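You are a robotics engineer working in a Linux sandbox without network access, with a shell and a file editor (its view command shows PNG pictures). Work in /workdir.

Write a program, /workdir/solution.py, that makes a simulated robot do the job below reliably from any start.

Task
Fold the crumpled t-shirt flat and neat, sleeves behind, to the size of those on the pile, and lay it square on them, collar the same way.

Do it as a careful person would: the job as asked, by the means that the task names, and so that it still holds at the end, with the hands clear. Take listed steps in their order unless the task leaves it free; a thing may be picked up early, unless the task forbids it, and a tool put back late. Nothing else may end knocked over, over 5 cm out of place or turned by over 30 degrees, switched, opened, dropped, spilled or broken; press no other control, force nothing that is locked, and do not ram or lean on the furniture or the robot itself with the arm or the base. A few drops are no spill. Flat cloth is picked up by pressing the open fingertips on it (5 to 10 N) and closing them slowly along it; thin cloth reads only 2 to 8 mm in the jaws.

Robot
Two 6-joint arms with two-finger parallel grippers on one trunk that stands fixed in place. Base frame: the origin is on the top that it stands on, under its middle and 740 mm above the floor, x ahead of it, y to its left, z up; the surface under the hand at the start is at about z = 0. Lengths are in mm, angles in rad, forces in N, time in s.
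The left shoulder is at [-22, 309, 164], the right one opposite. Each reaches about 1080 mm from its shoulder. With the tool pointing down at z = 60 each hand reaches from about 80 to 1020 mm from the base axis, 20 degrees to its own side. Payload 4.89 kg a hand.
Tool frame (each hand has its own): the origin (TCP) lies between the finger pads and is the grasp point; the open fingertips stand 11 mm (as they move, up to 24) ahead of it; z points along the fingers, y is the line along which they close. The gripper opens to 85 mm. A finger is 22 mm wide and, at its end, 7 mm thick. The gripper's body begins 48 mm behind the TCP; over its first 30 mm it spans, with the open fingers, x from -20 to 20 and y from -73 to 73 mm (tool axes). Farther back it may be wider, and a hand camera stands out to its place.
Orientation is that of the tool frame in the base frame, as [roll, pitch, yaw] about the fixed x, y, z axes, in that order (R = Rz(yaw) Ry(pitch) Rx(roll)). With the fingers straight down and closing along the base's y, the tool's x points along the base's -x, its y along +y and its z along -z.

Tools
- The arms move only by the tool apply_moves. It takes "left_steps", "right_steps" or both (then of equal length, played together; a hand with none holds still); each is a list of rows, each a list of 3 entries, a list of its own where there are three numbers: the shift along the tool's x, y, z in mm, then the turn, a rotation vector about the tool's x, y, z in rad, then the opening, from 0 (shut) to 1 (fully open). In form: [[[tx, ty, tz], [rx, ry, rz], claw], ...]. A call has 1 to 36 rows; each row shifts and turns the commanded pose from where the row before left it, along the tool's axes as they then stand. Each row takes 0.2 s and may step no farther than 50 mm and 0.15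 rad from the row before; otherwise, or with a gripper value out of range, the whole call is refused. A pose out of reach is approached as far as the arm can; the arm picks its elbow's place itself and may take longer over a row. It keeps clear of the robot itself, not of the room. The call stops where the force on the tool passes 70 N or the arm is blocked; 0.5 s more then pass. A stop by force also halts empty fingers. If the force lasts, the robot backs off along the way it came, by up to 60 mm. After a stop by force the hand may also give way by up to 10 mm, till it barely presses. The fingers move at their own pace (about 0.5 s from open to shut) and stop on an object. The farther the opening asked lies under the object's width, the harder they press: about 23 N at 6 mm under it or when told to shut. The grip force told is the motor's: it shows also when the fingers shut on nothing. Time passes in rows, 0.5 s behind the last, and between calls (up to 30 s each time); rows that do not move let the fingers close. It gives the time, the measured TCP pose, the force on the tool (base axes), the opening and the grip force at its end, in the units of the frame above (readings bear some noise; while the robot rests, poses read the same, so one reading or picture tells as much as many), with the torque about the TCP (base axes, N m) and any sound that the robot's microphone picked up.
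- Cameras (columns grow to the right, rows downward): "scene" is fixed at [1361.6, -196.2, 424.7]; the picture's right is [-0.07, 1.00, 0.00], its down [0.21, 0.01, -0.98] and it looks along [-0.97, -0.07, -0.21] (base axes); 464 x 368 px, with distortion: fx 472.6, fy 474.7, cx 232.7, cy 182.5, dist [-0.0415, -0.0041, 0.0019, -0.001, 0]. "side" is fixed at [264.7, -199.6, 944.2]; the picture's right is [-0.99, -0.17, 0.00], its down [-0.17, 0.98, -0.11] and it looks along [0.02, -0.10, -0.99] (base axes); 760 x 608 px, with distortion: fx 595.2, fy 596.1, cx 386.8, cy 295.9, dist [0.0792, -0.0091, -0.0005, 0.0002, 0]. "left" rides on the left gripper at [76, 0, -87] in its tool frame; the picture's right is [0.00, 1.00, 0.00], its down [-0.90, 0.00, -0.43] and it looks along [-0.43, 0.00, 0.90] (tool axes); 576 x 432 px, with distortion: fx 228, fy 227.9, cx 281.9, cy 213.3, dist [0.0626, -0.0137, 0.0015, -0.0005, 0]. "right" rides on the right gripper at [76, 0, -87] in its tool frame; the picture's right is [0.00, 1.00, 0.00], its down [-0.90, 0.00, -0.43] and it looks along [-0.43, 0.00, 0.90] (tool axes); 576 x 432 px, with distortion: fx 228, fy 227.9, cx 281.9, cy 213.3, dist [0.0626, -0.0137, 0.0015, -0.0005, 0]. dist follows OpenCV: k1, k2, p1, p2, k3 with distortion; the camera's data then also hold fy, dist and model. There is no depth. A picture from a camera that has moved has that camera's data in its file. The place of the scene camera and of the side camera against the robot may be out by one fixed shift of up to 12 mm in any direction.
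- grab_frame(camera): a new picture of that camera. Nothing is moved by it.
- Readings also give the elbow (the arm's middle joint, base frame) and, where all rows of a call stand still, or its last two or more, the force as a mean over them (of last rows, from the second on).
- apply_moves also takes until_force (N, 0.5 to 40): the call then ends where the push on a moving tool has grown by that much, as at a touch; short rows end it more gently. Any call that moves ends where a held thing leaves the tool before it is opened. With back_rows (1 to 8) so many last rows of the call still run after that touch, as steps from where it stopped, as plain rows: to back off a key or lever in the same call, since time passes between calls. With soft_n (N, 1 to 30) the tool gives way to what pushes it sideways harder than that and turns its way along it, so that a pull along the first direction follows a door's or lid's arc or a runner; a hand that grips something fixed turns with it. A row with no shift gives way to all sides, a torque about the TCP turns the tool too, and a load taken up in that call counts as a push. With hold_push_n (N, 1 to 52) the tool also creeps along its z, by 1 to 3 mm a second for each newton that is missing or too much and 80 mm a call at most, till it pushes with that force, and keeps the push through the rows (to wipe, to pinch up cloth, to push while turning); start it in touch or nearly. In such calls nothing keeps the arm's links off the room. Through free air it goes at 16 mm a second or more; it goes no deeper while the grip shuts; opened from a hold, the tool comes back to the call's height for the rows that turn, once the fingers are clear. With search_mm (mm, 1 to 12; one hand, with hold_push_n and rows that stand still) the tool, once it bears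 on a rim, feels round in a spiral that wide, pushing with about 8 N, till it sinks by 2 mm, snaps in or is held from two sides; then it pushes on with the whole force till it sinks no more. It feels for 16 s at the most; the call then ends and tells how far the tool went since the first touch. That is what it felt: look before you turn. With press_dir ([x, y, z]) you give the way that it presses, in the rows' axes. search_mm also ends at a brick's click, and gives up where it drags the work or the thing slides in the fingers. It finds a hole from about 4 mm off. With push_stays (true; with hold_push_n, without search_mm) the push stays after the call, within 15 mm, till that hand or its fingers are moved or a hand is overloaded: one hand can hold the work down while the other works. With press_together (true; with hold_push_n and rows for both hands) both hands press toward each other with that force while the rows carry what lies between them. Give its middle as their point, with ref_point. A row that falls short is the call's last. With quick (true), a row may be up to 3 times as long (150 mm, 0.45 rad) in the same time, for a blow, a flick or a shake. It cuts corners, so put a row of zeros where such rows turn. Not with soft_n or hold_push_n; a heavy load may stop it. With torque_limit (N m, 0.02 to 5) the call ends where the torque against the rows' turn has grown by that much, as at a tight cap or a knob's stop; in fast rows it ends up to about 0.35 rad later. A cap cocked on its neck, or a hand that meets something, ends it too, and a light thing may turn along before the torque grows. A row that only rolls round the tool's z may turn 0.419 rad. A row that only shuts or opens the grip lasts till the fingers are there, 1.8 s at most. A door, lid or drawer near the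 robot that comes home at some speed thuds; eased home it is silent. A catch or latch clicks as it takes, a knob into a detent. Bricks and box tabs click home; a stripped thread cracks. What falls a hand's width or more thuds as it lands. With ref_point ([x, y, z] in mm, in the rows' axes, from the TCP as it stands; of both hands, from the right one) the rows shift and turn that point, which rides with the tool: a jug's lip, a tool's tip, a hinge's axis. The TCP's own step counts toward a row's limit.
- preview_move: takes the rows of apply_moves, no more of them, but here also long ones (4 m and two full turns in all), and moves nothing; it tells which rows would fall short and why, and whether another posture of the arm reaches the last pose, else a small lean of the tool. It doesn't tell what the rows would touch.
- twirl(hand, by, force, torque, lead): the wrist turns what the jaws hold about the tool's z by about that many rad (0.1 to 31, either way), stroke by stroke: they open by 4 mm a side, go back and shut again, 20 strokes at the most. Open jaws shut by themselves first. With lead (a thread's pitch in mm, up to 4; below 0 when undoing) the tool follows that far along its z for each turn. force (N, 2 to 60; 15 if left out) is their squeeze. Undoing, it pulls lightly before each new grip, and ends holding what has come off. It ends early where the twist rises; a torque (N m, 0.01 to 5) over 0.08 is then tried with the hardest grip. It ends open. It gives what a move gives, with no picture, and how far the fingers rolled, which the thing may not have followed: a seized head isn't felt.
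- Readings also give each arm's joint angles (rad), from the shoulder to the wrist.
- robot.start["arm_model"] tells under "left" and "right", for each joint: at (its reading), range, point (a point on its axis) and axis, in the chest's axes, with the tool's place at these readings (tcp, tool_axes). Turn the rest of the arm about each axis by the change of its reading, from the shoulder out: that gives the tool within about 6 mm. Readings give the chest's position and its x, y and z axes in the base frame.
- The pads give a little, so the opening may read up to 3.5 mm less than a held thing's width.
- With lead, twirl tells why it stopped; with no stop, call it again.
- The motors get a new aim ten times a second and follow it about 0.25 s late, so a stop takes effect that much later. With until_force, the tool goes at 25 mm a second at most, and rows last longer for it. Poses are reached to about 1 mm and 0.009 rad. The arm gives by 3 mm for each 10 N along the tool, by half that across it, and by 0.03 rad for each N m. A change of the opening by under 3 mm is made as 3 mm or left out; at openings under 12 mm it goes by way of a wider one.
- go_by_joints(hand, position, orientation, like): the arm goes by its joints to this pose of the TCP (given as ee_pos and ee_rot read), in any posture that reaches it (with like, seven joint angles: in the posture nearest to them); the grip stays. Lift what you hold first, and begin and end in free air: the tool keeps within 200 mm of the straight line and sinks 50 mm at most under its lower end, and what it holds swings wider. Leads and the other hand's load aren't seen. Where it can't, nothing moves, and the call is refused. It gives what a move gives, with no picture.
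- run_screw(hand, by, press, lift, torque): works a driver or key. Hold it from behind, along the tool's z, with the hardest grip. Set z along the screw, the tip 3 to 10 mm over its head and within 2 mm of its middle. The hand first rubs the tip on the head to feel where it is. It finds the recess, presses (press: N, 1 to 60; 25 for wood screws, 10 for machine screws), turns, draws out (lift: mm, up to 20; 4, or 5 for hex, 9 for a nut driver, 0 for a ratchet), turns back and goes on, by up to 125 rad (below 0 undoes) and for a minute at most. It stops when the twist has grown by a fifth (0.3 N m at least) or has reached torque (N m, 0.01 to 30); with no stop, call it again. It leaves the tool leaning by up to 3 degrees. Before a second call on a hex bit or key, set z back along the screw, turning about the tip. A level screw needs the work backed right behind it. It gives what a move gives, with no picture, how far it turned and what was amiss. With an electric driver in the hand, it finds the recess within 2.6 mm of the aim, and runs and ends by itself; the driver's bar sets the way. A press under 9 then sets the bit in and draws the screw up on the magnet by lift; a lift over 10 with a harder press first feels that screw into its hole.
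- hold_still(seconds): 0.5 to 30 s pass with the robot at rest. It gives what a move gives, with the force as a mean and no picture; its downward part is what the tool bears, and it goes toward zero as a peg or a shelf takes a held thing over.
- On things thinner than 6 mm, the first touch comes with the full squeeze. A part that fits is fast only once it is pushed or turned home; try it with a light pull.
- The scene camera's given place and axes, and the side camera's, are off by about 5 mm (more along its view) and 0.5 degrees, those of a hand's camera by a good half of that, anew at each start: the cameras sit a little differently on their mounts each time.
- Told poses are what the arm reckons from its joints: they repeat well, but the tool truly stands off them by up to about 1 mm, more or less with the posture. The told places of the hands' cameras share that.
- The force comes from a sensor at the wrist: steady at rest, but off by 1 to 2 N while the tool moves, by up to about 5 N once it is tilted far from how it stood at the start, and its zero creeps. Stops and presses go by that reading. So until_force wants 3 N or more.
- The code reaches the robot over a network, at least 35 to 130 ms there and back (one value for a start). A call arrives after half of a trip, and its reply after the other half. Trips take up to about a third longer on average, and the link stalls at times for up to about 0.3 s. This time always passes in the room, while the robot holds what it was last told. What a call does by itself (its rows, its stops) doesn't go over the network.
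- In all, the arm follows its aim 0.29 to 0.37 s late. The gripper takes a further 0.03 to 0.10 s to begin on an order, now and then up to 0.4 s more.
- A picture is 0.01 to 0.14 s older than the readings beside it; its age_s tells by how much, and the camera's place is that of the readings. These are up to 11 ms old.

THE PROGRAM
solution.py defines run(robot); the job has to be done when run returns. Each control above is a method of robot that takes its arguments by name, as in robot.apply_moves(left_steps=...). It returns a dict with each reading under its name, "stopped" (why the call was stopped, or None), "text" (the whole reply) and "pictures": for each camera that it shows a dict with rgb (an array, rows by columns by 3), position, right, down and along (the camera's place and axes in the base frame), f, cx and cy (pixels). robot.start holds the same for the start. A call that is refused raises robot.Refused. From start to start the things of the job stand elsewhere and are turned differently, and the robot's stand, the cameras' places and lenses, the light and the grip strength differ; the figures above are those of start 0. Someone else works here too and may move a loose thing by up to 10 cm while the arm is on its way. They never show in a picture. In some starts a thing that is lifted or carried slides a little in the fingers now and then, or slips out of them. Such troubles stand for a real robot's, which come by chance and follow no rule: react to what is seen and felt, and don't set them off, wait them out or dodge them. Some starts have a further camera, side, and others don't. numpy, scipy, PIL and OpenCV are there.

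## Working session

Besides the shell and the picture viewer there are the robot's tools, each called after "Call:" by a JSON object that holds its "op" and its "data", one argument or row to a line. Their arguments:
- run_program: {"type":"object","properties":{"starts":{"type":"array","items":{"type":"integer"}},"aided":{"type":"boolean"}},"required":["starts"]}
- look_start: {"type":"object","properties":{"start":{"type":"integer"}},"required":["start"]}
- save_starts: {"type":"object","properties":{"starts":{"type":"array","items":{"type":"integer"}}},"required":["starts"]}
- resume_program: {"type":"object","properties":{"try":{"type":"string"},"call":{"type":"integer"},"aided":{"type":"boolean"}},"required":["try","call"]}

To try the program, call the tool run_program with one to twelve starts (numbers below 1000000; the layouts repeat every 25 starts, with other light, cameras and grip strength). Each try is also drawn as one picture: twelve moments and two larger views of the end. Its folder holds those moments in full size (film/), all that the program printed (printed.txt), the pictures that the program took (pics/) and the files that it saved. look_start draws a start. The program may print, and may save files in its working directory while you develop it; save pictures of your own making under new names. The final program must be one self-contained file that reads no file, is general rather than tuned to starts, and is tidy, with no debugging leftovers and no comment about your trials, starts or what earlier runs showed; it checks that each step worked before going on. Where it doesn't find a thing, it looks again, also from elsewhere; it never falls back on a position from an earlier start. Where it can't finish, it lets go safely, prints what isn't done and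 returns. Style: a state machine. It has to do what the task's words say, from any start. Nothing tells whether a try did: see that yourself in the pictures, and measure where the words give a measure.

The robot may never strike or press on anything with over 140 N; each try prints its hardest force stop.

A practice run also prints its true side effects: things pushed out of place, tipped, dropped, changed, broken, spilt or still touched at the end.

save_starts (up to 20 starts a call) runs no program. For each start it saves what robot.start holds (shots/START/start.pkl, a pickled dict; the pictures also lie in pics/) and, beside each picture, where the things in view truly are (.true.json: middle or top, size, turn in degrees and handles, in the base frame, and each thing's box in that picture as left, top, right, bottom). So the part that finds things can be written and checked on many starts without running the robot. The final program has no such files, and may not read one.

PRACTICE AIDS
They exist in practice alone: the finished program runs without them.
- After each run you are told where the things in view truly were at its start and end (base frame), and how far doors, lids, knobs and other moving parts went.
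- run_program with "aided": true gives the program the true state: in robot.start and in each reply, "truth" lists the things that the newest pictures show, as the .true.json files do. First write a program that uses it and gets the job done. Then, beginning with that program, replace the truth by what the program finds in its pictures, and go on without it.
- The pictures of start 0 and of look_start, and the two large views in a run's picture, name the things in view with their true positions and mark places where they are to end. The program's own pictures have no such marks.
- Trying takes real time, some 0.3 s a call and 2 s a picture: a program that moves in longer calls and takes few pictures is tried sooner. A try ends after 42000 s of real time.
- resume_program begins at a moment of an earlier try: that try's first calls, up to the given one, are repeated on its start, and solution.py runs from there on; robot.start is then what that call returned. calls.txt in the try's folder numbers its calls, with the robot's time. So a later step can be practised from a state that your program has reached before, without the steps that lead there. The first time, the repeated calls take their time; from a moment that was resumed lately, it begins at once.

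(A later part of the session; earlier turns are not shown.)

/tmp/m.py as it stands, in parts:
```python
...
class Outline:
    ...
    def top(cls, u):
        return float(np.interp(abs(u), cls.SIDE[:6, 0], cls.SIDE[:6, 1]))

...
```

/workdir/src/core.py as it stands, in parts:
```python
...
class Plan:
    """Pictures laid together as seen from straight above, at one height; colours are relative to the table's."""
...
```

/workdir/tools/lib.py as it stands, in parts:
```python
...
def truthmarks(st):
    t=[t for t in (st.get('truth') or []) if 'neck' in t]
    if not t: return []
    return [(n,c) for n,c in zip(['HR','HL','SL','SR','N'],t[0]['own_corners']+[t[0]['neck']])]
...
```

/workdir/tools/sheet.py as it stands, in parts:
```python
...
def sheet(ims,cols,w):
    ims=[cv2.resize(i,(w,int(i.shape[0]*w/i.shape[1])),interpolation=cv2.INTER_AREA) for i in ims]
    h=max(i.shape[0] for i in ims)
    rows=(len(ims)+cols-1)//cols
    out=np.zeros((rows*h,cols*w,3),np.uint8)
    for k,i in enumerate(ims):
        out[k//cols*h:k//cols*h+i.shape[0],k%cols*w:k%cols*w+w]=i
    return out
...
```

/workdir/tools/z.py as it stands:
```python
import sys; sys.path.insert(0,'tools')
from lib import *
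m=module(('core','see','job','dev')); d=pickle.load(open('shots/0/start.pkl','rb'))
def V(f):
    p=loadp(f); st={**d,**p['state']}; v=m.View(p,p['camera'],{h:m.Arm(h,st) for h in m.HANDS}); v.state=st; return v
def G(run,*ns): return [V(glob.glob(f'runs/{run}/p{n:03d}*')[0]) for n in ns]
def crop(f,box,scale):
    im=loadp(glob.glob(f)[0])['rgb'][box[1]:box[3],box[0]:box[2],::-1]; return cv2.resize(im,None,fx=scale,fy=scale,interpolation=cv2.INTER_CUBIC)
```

```bash
cd /workdir; cut -c1-260 runs/015_start12/log.txt; cat > tools/t15.py <<'E'
from z import *
r='015_start12'
v=G(r,8); a=top(m.Plan(v,50),truthmarks(v[0].state),3.2,box=(110,600,80,520))
v=G(r,11); b=top(m.Plan(v,50),truthmarks(v[0].state),3.2,box=(110,600,80,520))
ims=[a,b]+[crop(f'runs/{r}/p{n:03d}*',(0,0,576,432),1.1) for n in (2,3,4,5,6,9)]
cv2.imwrite('view/a.png',np.vstack([sheet(ims[:2],2,900),sheet(ims[2:],3,600)]))
E
python3 tools/t15.py
```

```text
Tue Dec 29 06:06:30 2026
-- take_fold at call 0
#1 pic 1 left take_fold ([[442, -172, 12], [253, -196, 10], [224, -167, 18], [462, -188, 3], [330, -278, 2]], 0.3)
#2 [   40] t=131.5 take_fold n=16  L[242 60 36] w36.1 F[0.1 0.0 2.0] R[484 60 36] w36.3 F[0.6 -0.2 3.2] 
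#3 [  568] t=139.6 take_fold n=9 push L[242 60 35] w7.3 F[0.7 0.3 6.9] R[485 60 36] w8.4 F[-1.0 0.2 7.0] 
   1 t=139.6 take_fold>stack w 287 l 369 bulge 12 mis 6.3
   pile [[344. 298.]] 0.0 279 363 top 38.0 edge 550.0
-- stack at call 3
#4 [  943] t=145.9 stack n=27  L[186 425 452] w3.5 F[0.3 -1.0 -0.7] R[188 175 453] w6.8 F[-2.7 3.3 -2.0] 
#5 pic 2 right stack ([[174, 188, 179], [187, 450, 146], [174, 425, 192], [180, 207, 159], [178, 327, 103]], 0.08)
#6 pic 3 left stack ([[174, 188, 179], [188, 449, 146], [174, 424, 192], [180, 207, 159], [178, 327, 103]], 0.08)
#7 pic 4 scene stack ([[173, 188, 179], [188, 449, 146], [175, 424, 192], [180, 207, 159], [176, 326, 103]], 0.08)
#8 [ 1251] t=150.9 stack n=20  L[530 424 77] w3.5 F[-1.8 0.4 2.5] R[531 173 77] w7.3 F[-2.2 3.1 1.2] 
#9 pic 5 right stack ([[265, 179, 54], [275, 451, 5], [279, 437, 47], [243, 205, 40], [164, 326, 41]], 0.35)
#10 pic 6 left stack ([[265, 179, 54], [275, 451, 5], [279, 437, 47], [243, 205, 40], [164, 326, 41]], 0.35)
#11 pic 7 scene stack ([[265, 179, 54], [275, 451, 5], [279, 437, 47], [243, 205, 40], [164, 326, 41]], 0.35)
#12 [ 1347] t=152.3 stack n=1  L[530 424 76] w35.6 F[-0.4 0.7 0.1] R[531 173 77] w36.1 F[-1.3 1.8 -0.8] 
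#13 [ 1405] t=153.7 stack n=3  L[565 424 134] w35.6 F[-0.5 0.8 -0.2] R[566 173 135] w36.1 F[-1.3 1.5 -1.8] 
-- inspect at call 13
#14 [ 1511] t=156.4 inspect n=9  L[363 281 526] w35.6 F[0.2 0.1 -0.4] R[470 -150 327] w36.1 F[-0.4 0.0 -0.1] 
#15 pic 8 left inspect ([[265, 179, 54], [274, 451, 5], [278, 437, 47], [243, 205, 40], [164, 326, 41]], 0.36)
#16 pic 9 scene inspect ([[265, 179, 54], [274, 451, 5], [278, 437, 47], [243, 205, 40], [164, 326, 41]], 0.36)
#17 pic 10 right inspect ([[265, 179, 54], [274, 451, 5], [278, 437, 47], [243, 205, 40], [164, 326, 41]], 0.36)
#19 pic 11 left inspect ([[265, 179, 54], [274, 451, 5], [278, 437, 47], [243, 205, 40], [164, 326, 41]], 0.36)
Tue Dec 29 06:31:56 2026
```

View /workdir/view/a.png

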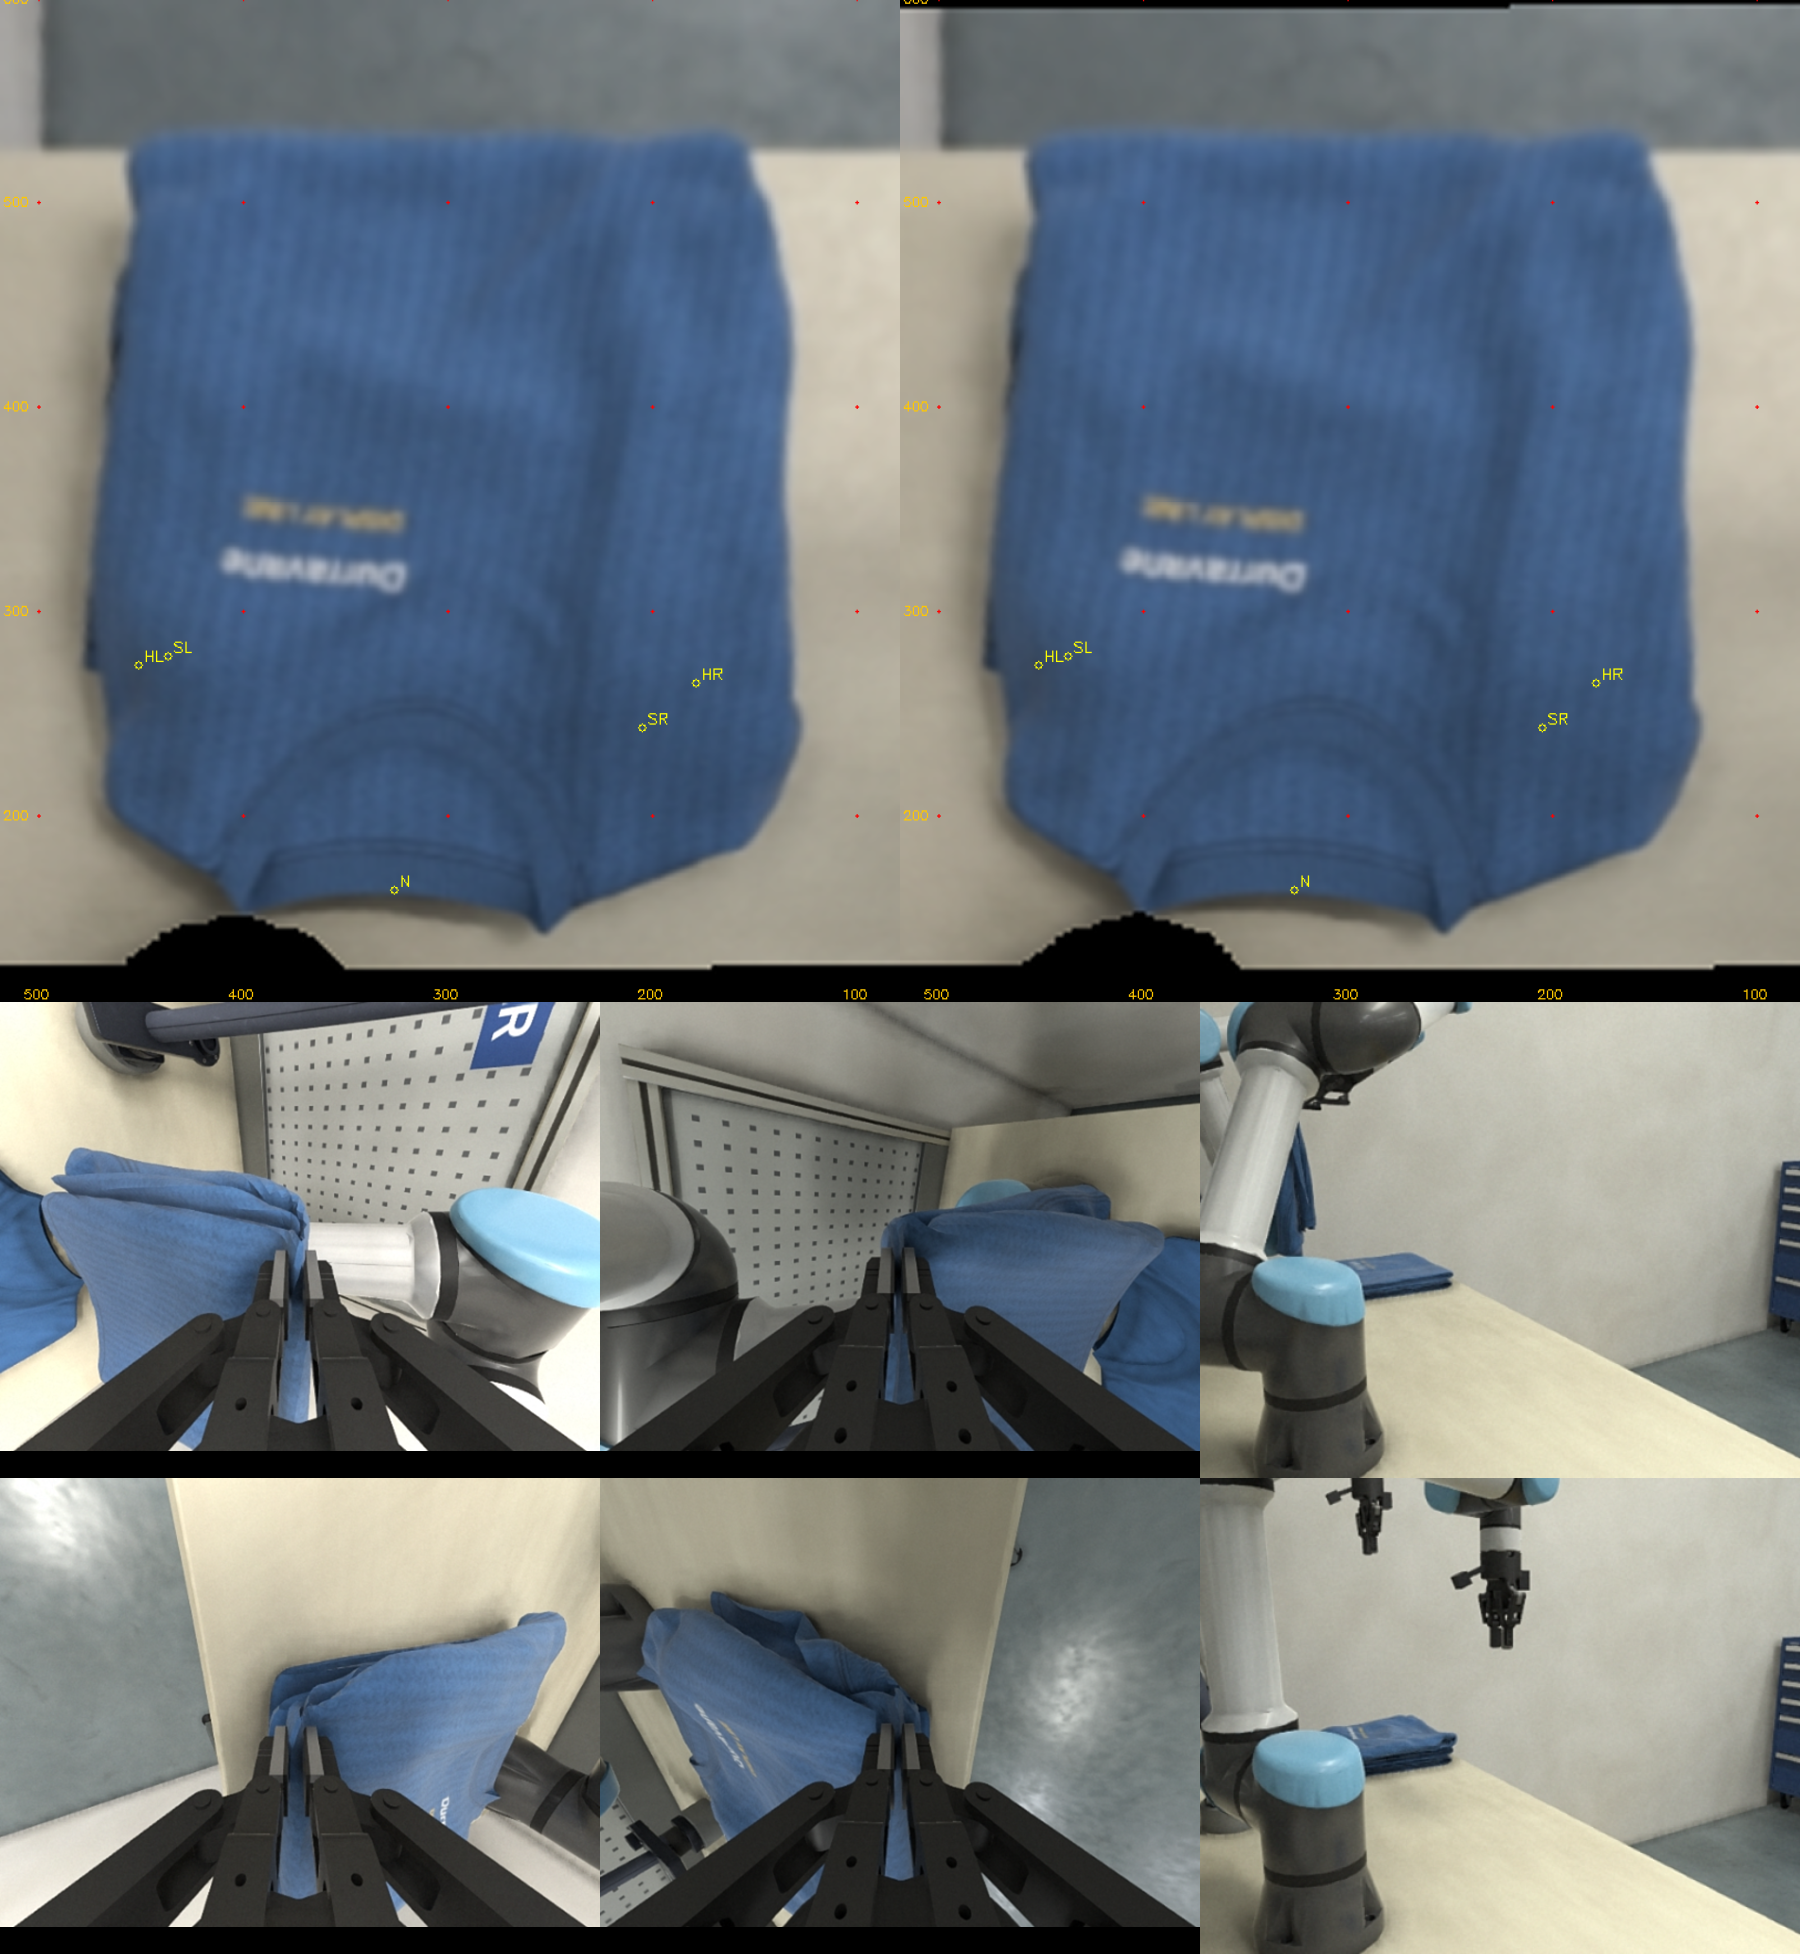

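```bash
cd /workdir; for s in 0 1 2 3 4 5 6 8 9 10 11; do echo "== $s"; grep -E "survey>|take_side n=1 push|spread n=1[89]|END" runs/008_start$s/log.txt | cut -c1-130; done 2>/dev/null | head -120
```

```text
== 0
   1 t=12.4 survey>draw_out
#22 [ 1991] t=44.7 spread n=18  L[173 33 34] w5.6 F[0.4 -1.6 -0.8] R[173 -669 36] w5.2 F[2.7 0.7 7.9] 
   2 t=49.8 survey>take_side mis 0.16 lw False up False cr 257 226
#28 [ 2629] t=60.1 take_side n=1 push L[466 -185 25] w0.0 F[-0.6 -0.2 6.3] R[149 -612 29] w5.6 F[-0.4 0.7 7.0] 
   3 t=65.2 survey>take_side mis 0.15 lw False up False cr 258 226
#34 [ 3181] t=74.6 take_side n=1 push L[467 -187 25] w0.0 F[0.4 -0.8 6.0] R[150 -612 29] w4.0 F[-0.3 1.3 6.0] 
   4 t=80.2 survey>take_side mis 0.15 lw False up False cr 262 231
#40 [ 3551] t=87.0 take_side n=1 push L[467 -187 25] w0.0 F[-1.2 1.4 7.6] R[214 -575 28] w2.0 F[1.1 -2.0 6.0] 
   5 t=92.5 survey>take_side mis 0.15 lw False up False cr 260 226
#46 [ 4110] t=103.1 take_side n=1 push L[467 -188 25] w0.0 F[-0.3 -0.6 6.0] R[151 -616 29] w5.6 F[-0.7 0.9 7.0] 
   6 t=108.5 survey>take_side mis 0.15 lw False up False cr 262 222
END Enough()
== 1
   1 t=12.4 survey>draw_out
#32 [ 3143] t=72.2 spread n=18  L[172 53 36] w4.3 F[1.8 -2.8 4.4] R[172 -696 36] w2.3 F[0.4 2.1 1.2] 
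   2 t=77.1 survey>take_side mis 0.26 lw False up True cr 190 286
#38 [ 3724] t=87.6 take_side n=1 push L[396 -170 28] w5.9 F[-0.3 0.2 6.8] R[207 -633 26] w0.0 F[-0.3 -0.2 2.9] 
   3 t=92.6 survey>take_side mis 0.26 lw False up True cr 294 239
#44 [ 4226] t=102.8 take_side n=1 push L[399 -169 27] w8.8 F[-0.1 -0.4 6.1] R[205 -629 27] w0.0 F[-0.7 1.5 9.9] 
   4 t=107.9 survey>take_side mis 0.26 lw False up True cr 292 241
END Enough()
== 2
   1 t=12.9 survey>draw_out
#22 [ 1955] t=45.7 spread n=18  L[174 33 35] w2.8 F[1.1 -2.1 1.5] R[173 -669 36] w6.4 F[2.7 3.1 7.8] 
   2 t=50.9 survey>take_side mis 0.31 lw False up False cr 223 220
#28 [ 2387] t=58.4 take_side n=1 push L[436 -227 26] w0.0 F[-0.9 1.5 7.8] R[169 -627 35] w3.6 F[2.9 0.5 8.2] 
   3 t=63.7 survey>take_side mis 0.31 lw False up False cr 223 219
#34 [ 3039] t=74.2 take_side n=1 push L[435 -225 26] w0.0 F[-0.7 1.0 6.5] R[166 -627 34] w6.4 F[0.4 0.6 6.7] 
   4 t=79.8 survey>take_side mis 0.30 lw False up False cr 223 220
#40 [ 3468] t=86.8 take_side n=1 push L[436 -225 26] w0.0 F[-0.7 1.6 6.6] R[167 -627 34] w3.2 F[2.9 0.5 7.8] 
   5 t=92.0 survey>take_side mis 0.30 lw False up False cr 224 222
#46 [ 4090] t=102.9 take_side n=1 push L[436 -225 26] w0.0 F[0.8 -0.9 6.2] R[170 -629 35] w7.1 F[3.3 0.7 7.1] 
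   6 t=108.1 survey>take_side mis 0.30 lw False up False cr 224 222
END Enough()
== 3
   1 t=12.9 survey>draw_out
   2 t=19.1 survey>draw_out
#27 [ 1948] t=54.7 spread n=19  L[173 -18 36] w5.7 F[0.9 -4.5 1.2] R[168 -668 40] w3.4 F[0.6 3.6 0.6] 
   3 t=59.5 survey>take_side mis 0.30 lw False up True cr 278 345
#33 [ 2300] t=66.5 take_side n=1 push L[430 -316 26] w0.0 F[-0.5 1.0 6.5] R[290 -698 28] w0.0 F[-0.8 0.2 4.6] 
   4 t=71.2 survey>take_side mis 0.33 lw False up True cr 269 338
#39 [ 2563] t=77.4 take_side n=1 push L[422 -303 26] w0.8 F[-0.9 0.0 6.1] R[306 -669 26] w0.0 F[0.1 -0.8 5.4] 
   5 t=81.9 survey>take_side mis 0.32 lw False up True cr 273 344
#45 [ 2858] t=88.2 take_side n=1 push L[424 -303 26] w1.1 F[-1.4 0.8 5.7] R[304 -673 26] w0.0 F[-0.3 1.1 5.9] 
   6 t=92.8 survey>take_side mis 0.32 lw False up True cr 280 349
#51 [ 3424] t=103.0 take_side n=1 push L[424 -301 26] w2.3 F[-1.5 -0.9 6.6] R[292 -696 27] w0.0 F[-0.6 1.2 6.5] 
   7 t=108.7 survey>take_side mis 0.32 lw False up True cr 280 355
END Enough()
== 4
   1 t=12.4 survey>draw_out
#22 [ 1786] t=40.9 spread n=19  L[172 30 36] w5.3 F[0.3 -3.0 1.5] R[172 -669 36] w5.9 F[2.3 3.5 5.3] 
   2 t=45.5 survey>draw_out mis 0.57 lw False up False cr 339 191
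#39 [ 3638] t=78.7 spread n=19  L[173 54 35] w5.0 F[0.3 -1.7 0.9] R[172 -696 35] w4.0 F[1.6 1.8 0.7] 
   3 t=82.5 survey>take_side mis 0.15 lw False up False cr 206 204
#45 [ 4179] t=92.5 take_side n=1 push L[160 4 29] w7.9 F[-0.2 -0.7 5.5] R[414 -459 27] w0.0 F[-1.2 1.0 5.8] 
   4 t=96.8 survey>take_side mis 0.16 lw False up False cr 276 250
#51 [ 4415] t=102.9 take_side n=1 push L[423 -162 26] w0.0 F[0.3 0.9 6.7] R[254 -601 27] w2.3 F[-0.2 1.5 6.0] 
   5 t=107.8 survey>take_side mis 0.15 lw False up False cr 275 250
END Enough()
== 5
   1 t=13.6 survey>draw_out
#40 [ 3984] t=96.3 spread n=18  L[172 60 34] w0.0 F[0.3 -0.2 -0.4] R[170 -735 36] w2.0 F[0.8 0.2 -0.2] 
END GiveUp('the shirt is not on the table')
== 6
   1 t=12.6 survey>draw_out
#23 [ 1930] t=41.7 spread n=18  L[173 58 35] w4.1 F[0.5 -3.2 -1.1] R[172 -670 37] w5.3 F[2.3 2.9 5.6] 
   2 t=46.0 survey>take_side mis 0.23 lw False up False cr 281 279
#29 [ 2321] t=52.4 take_side n=1 push L[446 -223 26] w0.0 F[0.0 -0.6 5.9] R[200 -634 33] w8.3 F[-0.7 -0.7 6.8] 
   3 t=57.5 survey>take_side mis 0.23 lw False up False cr 284 279
#35 [ 2766] t=64.7 take_side n=1 push L[446 -224 26] w0.0 F[-1.3 1.2 6.8] R[200 -640 31] w8.8 F[0.6 1.3 5.9] 
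   4 t=70.3 survey>take_side mis 0.22 lw False up False cr 285 278
#41 [ 3201] t=76.8 take_side n=1 push L[446 -224 26] w0.0 F[-0.5 -0.4 5.7] R[204 -638 31] w8.8 F[0.2 1.4 7.4] 
   5 t=82.3 survey>take_side mis 0.22 lw False up False cr 283 277
#47 [ 3667] t=89.5 take_side n=1 push L[446 -223 26] w0.0 F[0.1 0.5 6.8] R[204 -640 31] w8.8 F[-0.3 1.6 6.4] 
   6 t=94.6 survey>take_side mis 0.22 lw False up False cr 281 273
#53 [ 4301] t=105.0 take_side n=1 push L[445 -223 26] w5.3 F[-0.2 0.0 6.2] R[208 -649 29] w8.3 F[-0.4 1.7 6.4] 
#55 [ 4611] t=112.2 spread n=18  L[175 -87 37] w3.2 F[0.8 -2.0 -0.4] R[173 -633 37] w8.0 F[1.4 2.9 1.1] 
   7 t=116.3 survey>draw_out mis 0.55 lw False up False cr 1 215
END Enough()
== 8
   1 t=12.5 survey>draw_out
#22 [ 1990] t=44.5 spread n=18  L[173 32 35] w3.9 F[1.4 -3.2 0.8] R[172 -669 36] w5.9 F[1.0 3.6 4.5] 
   2 t=49.0 survey>take_side mis 0.13 lw False up False cr 243 219
#28 [ 2349] t=55.5 take_side n=1 push L[446 -213 26] w0.0 F[-1.3 -0.4 5.9] R[197 -684 28] w4.5 F[0.4 1.3 6.0] 
   3 t=60.7 survey>take_side mis 0.14 lw False up False cr 242 218
#34 [ 2684] t=66.8 take_side n=1 push L[442 -206 26] w0.0 F[0.7 0.4 5.8] R[254 -632 26] w2.0 F[-0.1 1.2 6.2] 
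   4 t=71.3 survey>take_side mis 0.14 lw False up False cr 243 219
#40 [ 2995] t=77.5 take_side n=1 push L[445 -214 26] w0.0 F[0.0 1.6 6.0] R[254 -633 26] w0.0 F[-0.9 2.7 8.8] 
   5 t=82.0 survey>take_side mis 0.14 lw False up False cr 240 216
#46 [ 3568] t=92.3 take_side n=1 push L[443 -210 27] w3.6 F[-1.1 0.6 6.0] R[200 -684 27] w3.6 F[-0.2 1.7 5.8] 
#49 [ 3997] t=100.3 spread n=18  L[172 -73 34] w3.1 F[0.5 -1.5 -0.5] R[172 -669 36] w3.1 F[1.3 2.6 0.2] 
   6 t=104.5 survey>draw_out mis 0.94 lw False up False cr 50 41
#67 [ 5061] t=138.8 spread n=18  L[172 50 36] w3.6 F[0.3 -2.7 -0.7] R[172 -725 33] w2.5 F[1.0 2.7 0.8] 
   7 t=142.6 survey>draw_out mis 0.12 lw False up False cr 333 235
END Enough()
== 9
   1 t=12.0 survey>draw_out
#94 [ 8120] t=212.4 spread n=18  L[172 2 35] w1.9 F[0.8 -3.1 0.2] R[171 -696 34] w3.6 F[0.9 2.4 1.1] 
   2 t=216.4 survey>take_side mis 0.35 lw False up False cr 453 558
END Enough()
== 10
   1 t=12.1 survey>draw_out
#22 [ 1662] t=43.8 spread n=19  L[174 -30 35] w2.8 F[0.6 -2.6 0.2] R[171 -670 35] w3.5 F[1.1 3.3 1.9] 
   2 t=47.8 survey>take_side mis 0.31 lw False up True cr 239 329
#28 [ 1882] t=53.7 take_side n=1 push L[421 -316 26] w0.0 F[-0.5 0.4 6.3] R[301 -718 29] w2.1 F[-0.4 1.0 5.1] 
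   3 t=58.0 survey>take_side mis 0.35 lw False up True cr 236 339
#34 [ 2373] t=67.8 take_side n=1 push L[407 -302 26] w0.0 F[-0.5 1.1 6.2] R[295 -711 28] w4.5 F[-0.1 1.1 6.3] 
   4 t=72.6 survey>take_side mis 0.32 lw False up True cr 241 334
#40 [ 2702] t=78.7 take_side n=1 push L[409 -299 26] w0.0 F[-0.7 1.3 6.5] R[296 -715 28] w2.1 F[-0.2 1.1 5.8] 
   5 t=83.6 survey>take_side mis 0.32 lw False up True cr 242 339
#46 [ 3040] t=89.3 take_side n=1 push L[420 -321 26] w1.8 F[-1.2 -1.0 5.5] R[297 -717 28] w2.1 F[-0.8 1.1 5.3] 
#50 [ 3537] t=100.6 spread n=19  L[172 -66 34] w1.8 F[0.0 0.3 -0.3] R[173 -670 35] w2.1 F[0.2 0.3 0.6] 
   6 t=104.6 survey>draw_out mis 0.48 lw False up False cr 7 164
   7 t=118.9 survey>draw_out
END Enough()
== 11
   1 t=13.5 survey>draw_out
   2 t=63.0 survey>draw_out
END GiveUp('it took too many attempts')
```

```bash
cd /workdir; ls; wc -l src/*.py; cat src/core.py
```

```text
pics
runs
shots
solution.py
src
start0
tools
view
    59 src/base0.py
   348 src/core.py
   298 src/core_old.py
    94 src/dev.py
    16 src/e1.py
    34 src/e2.py
    18 src/e3.py
   104 src/e4.py
    17 src/e5.py
    25 src/e6.py
    24 src/e7.py
    35 src/e8.py
    26 src/e9.py
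   465 src/job.py
   444 src/job_P.py
   239 src/see.py
  2246 total
import math
from collections import namedtuple

import cv2
import numpy as np
from scipy.spatial.transform import Rotation

HANDS = ("left", "right")
QUARTER = math.pi / 2
UP = np.array([0.0, 0.0, 1.0])


# ---------------------------------------------------------------- geometry

def unit(v):
    v = np.asarray(v, float)
    return v / max(np.linalg.norm(v), 1e-9)


def dist(a, b):
    return float(np.linalg.norm(np.asarray(a, float)[:2] - np.asarray(b, float)[:2]))


def heading(v):
    return math.atan2(v[1], v[0])


def direction(angle):
    return np.array([math.cos(angle), math.sin(angle)])


def wrap(angle, period=2 * math.pi):
    return (angle + period / 2) % period - period / 2


def tool_axes(pose):
    """A pose is x, y, z, yaw and the lean (x, y) of the fingers out of straight down."""
    lean = Rotation.from_rotvec([pose[5], -pose[4], 0.0])
    return (lean * Rotation.from_euler("z", pose[3])).as_matrix() @ np.diag([-1.0, 1.0, -1.0])


def pose_of(position, axes, near_yaw):
    z = axes[:, 2]
    lean = unit(z[:2]) * math.acos(np.clip(-z[2], -1, 1))
    upright = Rotation.from_rotvec([-lean[1], lean[0], 0.0]).as_matrix() @ axes
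    yaw = near_yaw + wrap(heading(-upright[:, 0]) - near_yaw)
    return np.r_[position, yaw, lean]


def clearance(limbs, others):
    """The smallest gap between two sets of capsules."""
    (a, ra), (b, rb) = ((np.concatenate([np.linspace(p, q, 9) for p, q, _ in group]),
                         np.repeat([radius for _, _, radius in group], 9)) for group in (limbs, others))
    return float((np.linalg.norm(a[:, None] - b, axis=2) - ra[:, None] - rb).min())


# ---------------------------------------------------------------- the robot

class Stopped(Exception):
    """A move ended early: the cloth slipped out, or an arm met something."""


class Arm:
    """The build of one arm, its readings, and the pose and opening that it was last told."""
    UPPER, FORE, LINK, OFFSET, WRIST = 425.0, 392.0, 100.0, 133.0, 242.0
    NEAREST, SPAN, BACK = 280.0, 790.0, -160.0
    LEANS = np.array([(x, y) for x in range(-36, 37) for y in range(-36, 37) if math.hypot(x, y) <= 36]) * 0.04

    def __init__(self, name, start):
        self.name = name
        self.base = np.array(start["arm_model"][name]["point"][0]) + start["chest position"]
        self.side = np.sign(self.base[1])
        self.opening, self.holding = 1.0, False
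        self.read(start)
        self.pose = pose_of(self.position, self.turn, 0.0)

    def read(self, reply):
        self.position = np.array(reply[self.name + "_ee_pos"], float)
        self.turn = Rotation.from_euler("xyz", reply[self.name + "_ee_rot"]).as_matrix()
        self.force = np.array(reply[self.name + "_contact_force"], float)
        self.width = reply[self.name + "_width"]

    def plane(self, wrist):
        """The heading of the arm's plane, and how far along it a wrist place lies."""
        x, y = wrist[..., 0] - self.base[0], wrist[..., 1] - self.base[1]
        radius = np.maximum(np.hypot(x, y), self.OFFSET + 1)
        return np.arctan2(y, x) + self.side * np.arcsin(self.OFFSET / radius), np.sqrt(radius ** 2 - self.OFFSET ** 2)

    def rise(self, far, high):
        """The upper arm's slope that brings the forearm's end so far out and up."""
        span = np.hypot(far, high)
        bend = (self.UPPER ** 2 + span ** 2 - self.FORE ** 2) / (2 * self.UPPER * span)
        return np.arctan2(high, far) + np.arccos(np.clip(bend, -1, 1))

    def limbs(self, pose=None):
        """The arm as capsules (end, end, radius), as it stands or at a pose."""
        tcp, (x, y, z) = (self.position, self.turn.T) if pose is None else (pose[:3], tool_axes(pose).T)
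        base, wrist = self.base, tcp - self.WRIST * z
        ahead = np.r_[direction(self.plane(wrist)[0]), 0]
        out = self.side * np.cross(ahead, UP)
        link = self.side * unit(np.cross(out, z))
        knee = wrist - self.OFFSET * out - self.LINK * link
        rise = self.rise((knee - base) @ ahead, knee[2] - base[2])
        elbow = base + self.UPPER * (math.cos(rise) * ahead + math.sin(rise) * UP)
        return [(base * [1, 1, 0], base + 20 * UP, 78), (base, base + 163 * out, 68),
                (base + 138 * out, elbow + 138 * out, 60), (elbow + 163 * out, elbow + 7 * out, 68),
                (elbow + 7 * out, knee + 7 * out, 50), (knee - 13 * out, knee + self.OFFSET * out, 52),
                (wrist - 120 * link, wrist, 52), (wrist - 25 * z, tcp - 90 * z, 52),
                (tcp - 90 * z + 76 * x, tcp - 90 * z, 30), (tcp - 60 * z - 45 * y, tcp - 60 * z + 45 * y, 32),
                (tcp - 60 * z, tcp + 10 * z, 15 + self.width / 2)]

    def reaches(self, place, leans, slack=0.0):
        """For each lean of the tool, whether the arm gets to the place clear of its own base."""
        angle = np.maximum(np.linalg.norm(leans, axis=-1), 1e-6)
        z = np.stack([leans[..., 0] * np.sin(angle) / angle, leans[..., 1] * np.sin(angle) / angle, -np.cos(angle)], -1)
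        wrist = np.asarray(place, float) - self.WRIST * z
        plane, far = self.plane(wrist)
        ahead = z[..., 0] * np.cos(plane) + z[..., 1] * np.sin(plane)
        outward = np.arctan2(ahead, -z[..., 2])
        knee = far - self.LINK * np.cos(outward), wrist[..., 2] - self.base[2] - self.LINK * np.sin(outward)
        elbow = self.base[0] + self.UPPER * np.cos(self.rise(*knee)) * np.cos(plane) + np.minimum(163 * self.side * np.sin(plane), -25)
        nearest = self.NEAREST - np.interp(place[2], [300, 600], [0, 90])
        return ((np.hypot(far, self.OFFSET) > nearest - slack) & (np.hypot(*knee) < self.SPAN + slack)
                & (elbow > self.BACK - slack) & (np.hypot(ahead, z[..., 2]) > 0.45))

    def lean_for(self, place, along=None, prefer=(0.0, 0.0), slack=0.0):
        """The lean nearest to the preferred one, best along a given line, that reaches a place."""
        prefer = np.asarray(prefer, float)
        if self.reaches(place, prefer, slack):
            return prefer
        leans = self.LEANS[self.reaches(place, self.LEANS, slack)]
        if not len(leans):
            return unit(np.asarray(place[:2]) - self.base[:2]) * 1.2
        cost = np.linalg.norm(leans - prefer, axis=1)
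        if along is not None:
            cost += 2.5 * np.abs((leans - prefer) @ [-along[1], along[0]])
        return leans[np.argmin(cost)]

    def at(self, place, yaw=None, along=None, prefer=(0.0, 0.0)):
        return np.r_[place, self.pose[3] if yaw is None else yaw, self.lean_for(place, along, prefer)]

    def can_roll(self, pose):
        return abs(self.plane(pose[:3] - self.WRIST * tool_axes(pose)[:, 2])[0] - pose[3]) < 2.85

    def way(self, begin, end, count):
        """Evenly spaced poses from one to another, leaning where the straight way is out of reach."""
        poses = np.linspace(begin, end, count + 1)
        knots = np.linspace(begin, end, 7)
        if not all(self.reaches(knot[:3], knot[4:], 15.0) for knot in knots[1:-1]):
            for knot in knots[1:-1]:
                knot[4:] = self.lean_for(knot[:3], prefer=knot[4:], slack=5.0)
            for axis in (4, 5):
                poses[:, axis] = np.interp(np.linspace(0, 6, count + 1), range(7), knots[:, axis])
        return poses


class Rig:
    """Both arms: straight moves, the fingers and the hands' cameras."""

    def __init__(self, robot):
        self.robot = robot
        self.arm = {hand: Arm(hand, robot.start) for hand in HANDS}

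    def __getitem__(self, hand):
        return self.arm[hand]

    def play(self, rows, **options):
        """Runs one call; returns why it failed, if it did."""
        holders = [arm for arm in self.arm.values() if arm.holding and arm.opening == 0]
        reply = self.robot.apply_moves(**{hand + "_steps": r for hand, r in rows.items()}, **options)
        for arm in self.arm.values():
            arm.read(reply)
            arm.holding = arm.opening == 0 and arm.width > 1.15
        return reply["stopped"] or (None if all(arm.holding for arm in holders) else "the cloth slipped out")

    def resync(self, hands, always=False):
        for hand in hands:
            arm = self.arm[hand]
            if Rotation.from_matrix(arm.turn.T @ tool_axes(arm.pose)).magnitude() > 0.06:
                arm.pose = pose_of(arm.position, arm.turn, arm.pose[3])
            elif always or np.linalg.norm(arm.position - arm.pose[:3]) > 9:
                arm.pose = np.r_[arm.position, arm.pose[3:]]

    def tracks(self, paths, paces):
        """The poses of each row, the hands keeping step from one pose of their paths to the next."""
        track = {hand: [self.arm[hand].pose] for hand in paths}
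        most = 0.27 if max(paces) > 50 else 0.12
        for k, pace in enumerate(paces):
            ends = {hand: np.asarray(path[min(k, len(path) - 1)], float) for hand, path in paths.items()}
            least = max(np.linalg.norm((end - track[hand][-1])[:3]) / pace for hand, end in ends.items())
            for count in range(max(math.ceil(least), 1), 99):
                legs = {hand: self.arm[hand].way(track[hand][-1], end, count) for hand, end in ends.items()}
                steps = np.concatenate([np.diff(leg, axis=0) for leg in legs.values()])
                if np.hypot(steps[:, 3], np.linalg.norm(steps[:, 4:], axis=1)).max() < most:
                    break
            for hand, leg in legs.items():
                track[hand] += list(leg[1:])
        return track

    def room(self, paths):
        """The least gap between the two arms on their way through these poses."""
        track = self.tracks(paths, [60.0] * max(len(path) for path in paths.values()))
        count = len(next(iter(track.values())))
        limbs = [[arm.limbs(pose) for pose in track[hand][1:]] if hand in track else [arm.limbs()] * (count - 1)
                 for hand, arm in self.arm.items()]
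        return min(map(clearance, *limbs))

    def move(self, paths, pace=48.0, opening=None, **options):
        """Moves the hands together through their poses, at so many mm a row."""
        paces = np.broadcast_to(pace, max(len(path) for path in paths.values()))
        track, rows = self.tracks(paths, paces), {}
        for hand, poses in track.items():
            if opening is not None:
                self.arm[hand].opening = opening
            axes = [tool_axes(pose) for pose in poses]
            rows[hand] = [[(axes[i].T @ (poses[i + 1] - poses[i])[:3]).tolist(),
                           Rotation.from_matrix(axes[i].T @ axes[i + 1]).as_rotvec().tolist(), self.arm[hand].opening]
                          for i in range(len(poses) - 1)]
        if max(paces) > 50:
            options["quick"] = True
        for first in range(0, len(next(iter(rows.values()))), 36):
            stopped = self.play({hand: r[first:first + 36] for hand, r in rows.items()}, **options)
            for hand in paths:
                arm, poses = self.arm[hand], track[hand][first:first + 37]
                arm.pose = min(poses, key=lambda p: np.linalg.norm(p[:3] - arm.position)) if stopped else poses[-1]
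            self.resync(paths, always=bool(stopped))
            if stopped:
                raise Stopped(stopped)

    def fingers(self, hands, openings, **options):
        for hand in hands:
            self.arm[hand].opening = openings[-1]
        self.play({hand: [[[0, 0, 0], [0, 0, 0], float(opening)] for opening in openings] for hand in hands}, **options)
        self.resync(hands, always=bool(options))

    def picture(self, camera):
        return View(self.robot.grab_frame(camera=camera)["pictures"][camera], camera, self.arm)


# ---------------------------------------------------------------- pictures

class View:
    """One picture of a hand's camera, with what of it is hidden by the robot."""

    def __init__(self, picture, camera, arms):
        self.rgb = np.asarray(picture["rgb"])
        self.place = np.array(picture["position"], float)
        self.axes = np.array([picture[k] for k in ("right", "down", "along")], float)
        self.focal = np.array([picture["f"], picture.get("fy", picture["f"])], float)
        self.centre = np.array([picture["cx"], picture["cy"]], float)
        self.lens = list(picture.get("dist", [0.0] * 5))
        self.clear = np.ones(self.rgb.shape[:2], np.uint8)
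        for hand, arm in arms.items():
            self.hide(arm.limbs()[:5] if hand == camera else arm.limbs())
        tips = arms[camera].position + 27 * arms[camera].turn[:, 2] + 14 * arms[camera].turn[:, 0]
        self.clear[int(self.project(tips)[1]):] = 0

    def hide(self, limbs):
        circle = np.array([direction(a) for a in np.linspace(0, 2 * math.pi, 12, endpoint=False)])
        for a, b, radius in limbs:
            for ball in np.linspace(a, b, int(np.linalg.norm(b - a) / 25) + 2):
                ray = ball - self.place
                far = np.linalg.norm(ray)
                if far < 1.1 * radius:
                    continue
                side = unit(np.cross(ray, self.axes[0] + 0.01))
                ring = ball + circle @ [side, np.cross(unit(ray), side)] * radius / math.sqrt(1 - (radius / far) ** 2)
                u, v, ok = self.project(ring)
                if ok.sum() >= 3:
                    cv2.fillConvexPoly(self.clear, cv2.convexHull(np.c_[u, v][ok].astype(np.int32)), 0)

    def project(self, points):
        local = (np.asarray(points, np.float32) - self.place.astype(np.float32)) @ self.axes.T.astype(np.float32)
        depth = np.maximum(local[..., 2], 1.0)
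        x, y = local[..., 0] / depth, local[..., 1] / depth
        r2 = np.minimum(x * x + y * y, 4.0)
        k1, k2, p1, p2, k3 = self.lens
        gain = 1 + r2 * (k1 + r2 * (k2 + r2 * k3))
        u = (x * gain + 2 * p1 * x * y + p2 * (r2 + 2 * x * x)) * float(self.focal[0]) + float(self.centre[0])
        v = (y * gain + 2 * p2 * x * y + p1 * (r2 + 2 * y * y)) * float(self.focal[1]) + float(self.centre[1])
        return u, v, (local[..., 2] > 1) & (x * x + y * y < 36)


class Plan:
    """Pictures laid together as seen from straight above, at one height; colours are relative to the table's."""
    LOW, HIGH, CELL = np.array([-100.0, -1020.0]), (800.0, 620.0), 2.0

    def __init__(self, views, z=4.0):
        xs, ys = (np.arange(a, b, self.CELL, dtype=np.float32) for a, b in zip(self.LOW, self.HIGH))
        grid = np.stack(np.broadcast_arrays(xs[:, None], ys[None, :], np.float32(z)), -1)
        self.xy = grid[..., :2]
        best = np.zeros(grid.shape[:2], np.float32)
        self.colour = np.zeros(grid.shape, np.float32)
        for view in views:
            u, v, ok = view.project(grid)
            u, v = np.where(ok, u, -9).astype(np.float32), v.astype(np.float32)
            seen = cv2.remap(view.clear, u, v, cv2.INTER_NEAREST) > 0
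            seen &= (u > 2) & (v > 2) & (u < view.rgb.shape[1] - 3) & (v < view.rgb.shape[0] - 3)
            if seen.sum() < 500:
                continue
            colour = cv2.remap(cv2.GaussianBlur(view.rgb.astype(np.float32), (0, 0), 0.6) + 6, u, v, cv2.INTER_LINEAR)
            samples = colour[seen][::7]
            colour /= np.median(samples[samples.sum(1) >= np.percentile(samples.sum(1), 75)], axis=0)
            ray = grid - view.place.astype(np.float32)
            worth = seen * np.abs(ray[..., 2]) * 1e6 / np.einsum("ijk,ijk->ij", ray, ray) ** 1.5
            better = worth > best
            best[better], self.colour[better] = worth[better], colour[better]
        self.seen = best > 0
        self.tint = np.log((self.colour[..., 2] + 1e-3) / (self.colour[..., 0] + 1e-3))
        self.blue = cv2.morphologyEx((self.tint > 0.5).astype(np.uint8), cv2.MORPH_OPEN, disc(1))

    def places(self, pixels):
        return self.LOW + np.asarray(pixels, float).reshape(-1, 2)[:, ::-1] * self.CELL

    def pixels(self, places):
        return np.round((np.asarray(places, float).reshape(-1, 2) - self.LOW)[:, ::-1] / self.CELL).astype(np.int32)

    def sample(self, image, places):
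        columns, rows = np.clip(self.pixels(places), 0, np.array(image.shape[1::-1]) - 1).T
        return image[rows, columns]

    def front_edge(self):
        """How far ahead the table ends: where the share of table-coloured ground falls most."""
        table = self.seen & (np.abs(self.tint) < 0.17) & (self.colour[..., 1] > 0.62)
        share = table.sum(1) / np.maximum((self.seen & (self.blue == 0)).sum(1), 100)
        fall = np.convolve(share, [-1] * 4 + [1] * 4, "same") * (self.xy[:, 0, 0] > 300)
        return float(self.xy[np.argmax(fall), 0, 0] - self.CELL / 2)


def disc(radius):
    return cv2.getStructuringElement(cv2.MORPH_ELLIPSE, (2 * radius + 1, 2 * radius + 1))


def signed_distance(inside):
    """The distance to a mask's border in cells, below zero within it."""
    within, without = (cv2.distanceTransform(m.astype(np.uint8), cv2.DIST_L2, 5) for m in (inside > 0, inside == 0))
    return np.where(inside > 0, 0.5 - within, without - 0.5).astype(np.float32)


def patches(mask, least):
    """The mask's connected parts with their holes filled, the largest first."""
    contours = cv2.findContours(mask.astype(np.uint8), cv2.RETR_EXTERNAL, cv2.CHAIN_APPROX_NONE)[0]
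    contours = sorted((c for c in contours if cv2.contourArea(c) * Plan.CELL ** 2 > least), key=cv2.contourArea)
    return [cv2.fillPoly(np.zeros(mask.shape, np.uint8), [c], 1) for c in contours[::-1]]


def rim(mask):
    return max(cv2.findContours(mask, cv2.RETR_EXTERNAL, cv2.CHAIN_APPROX_NONE)[0], key=len)[:, 0]
```

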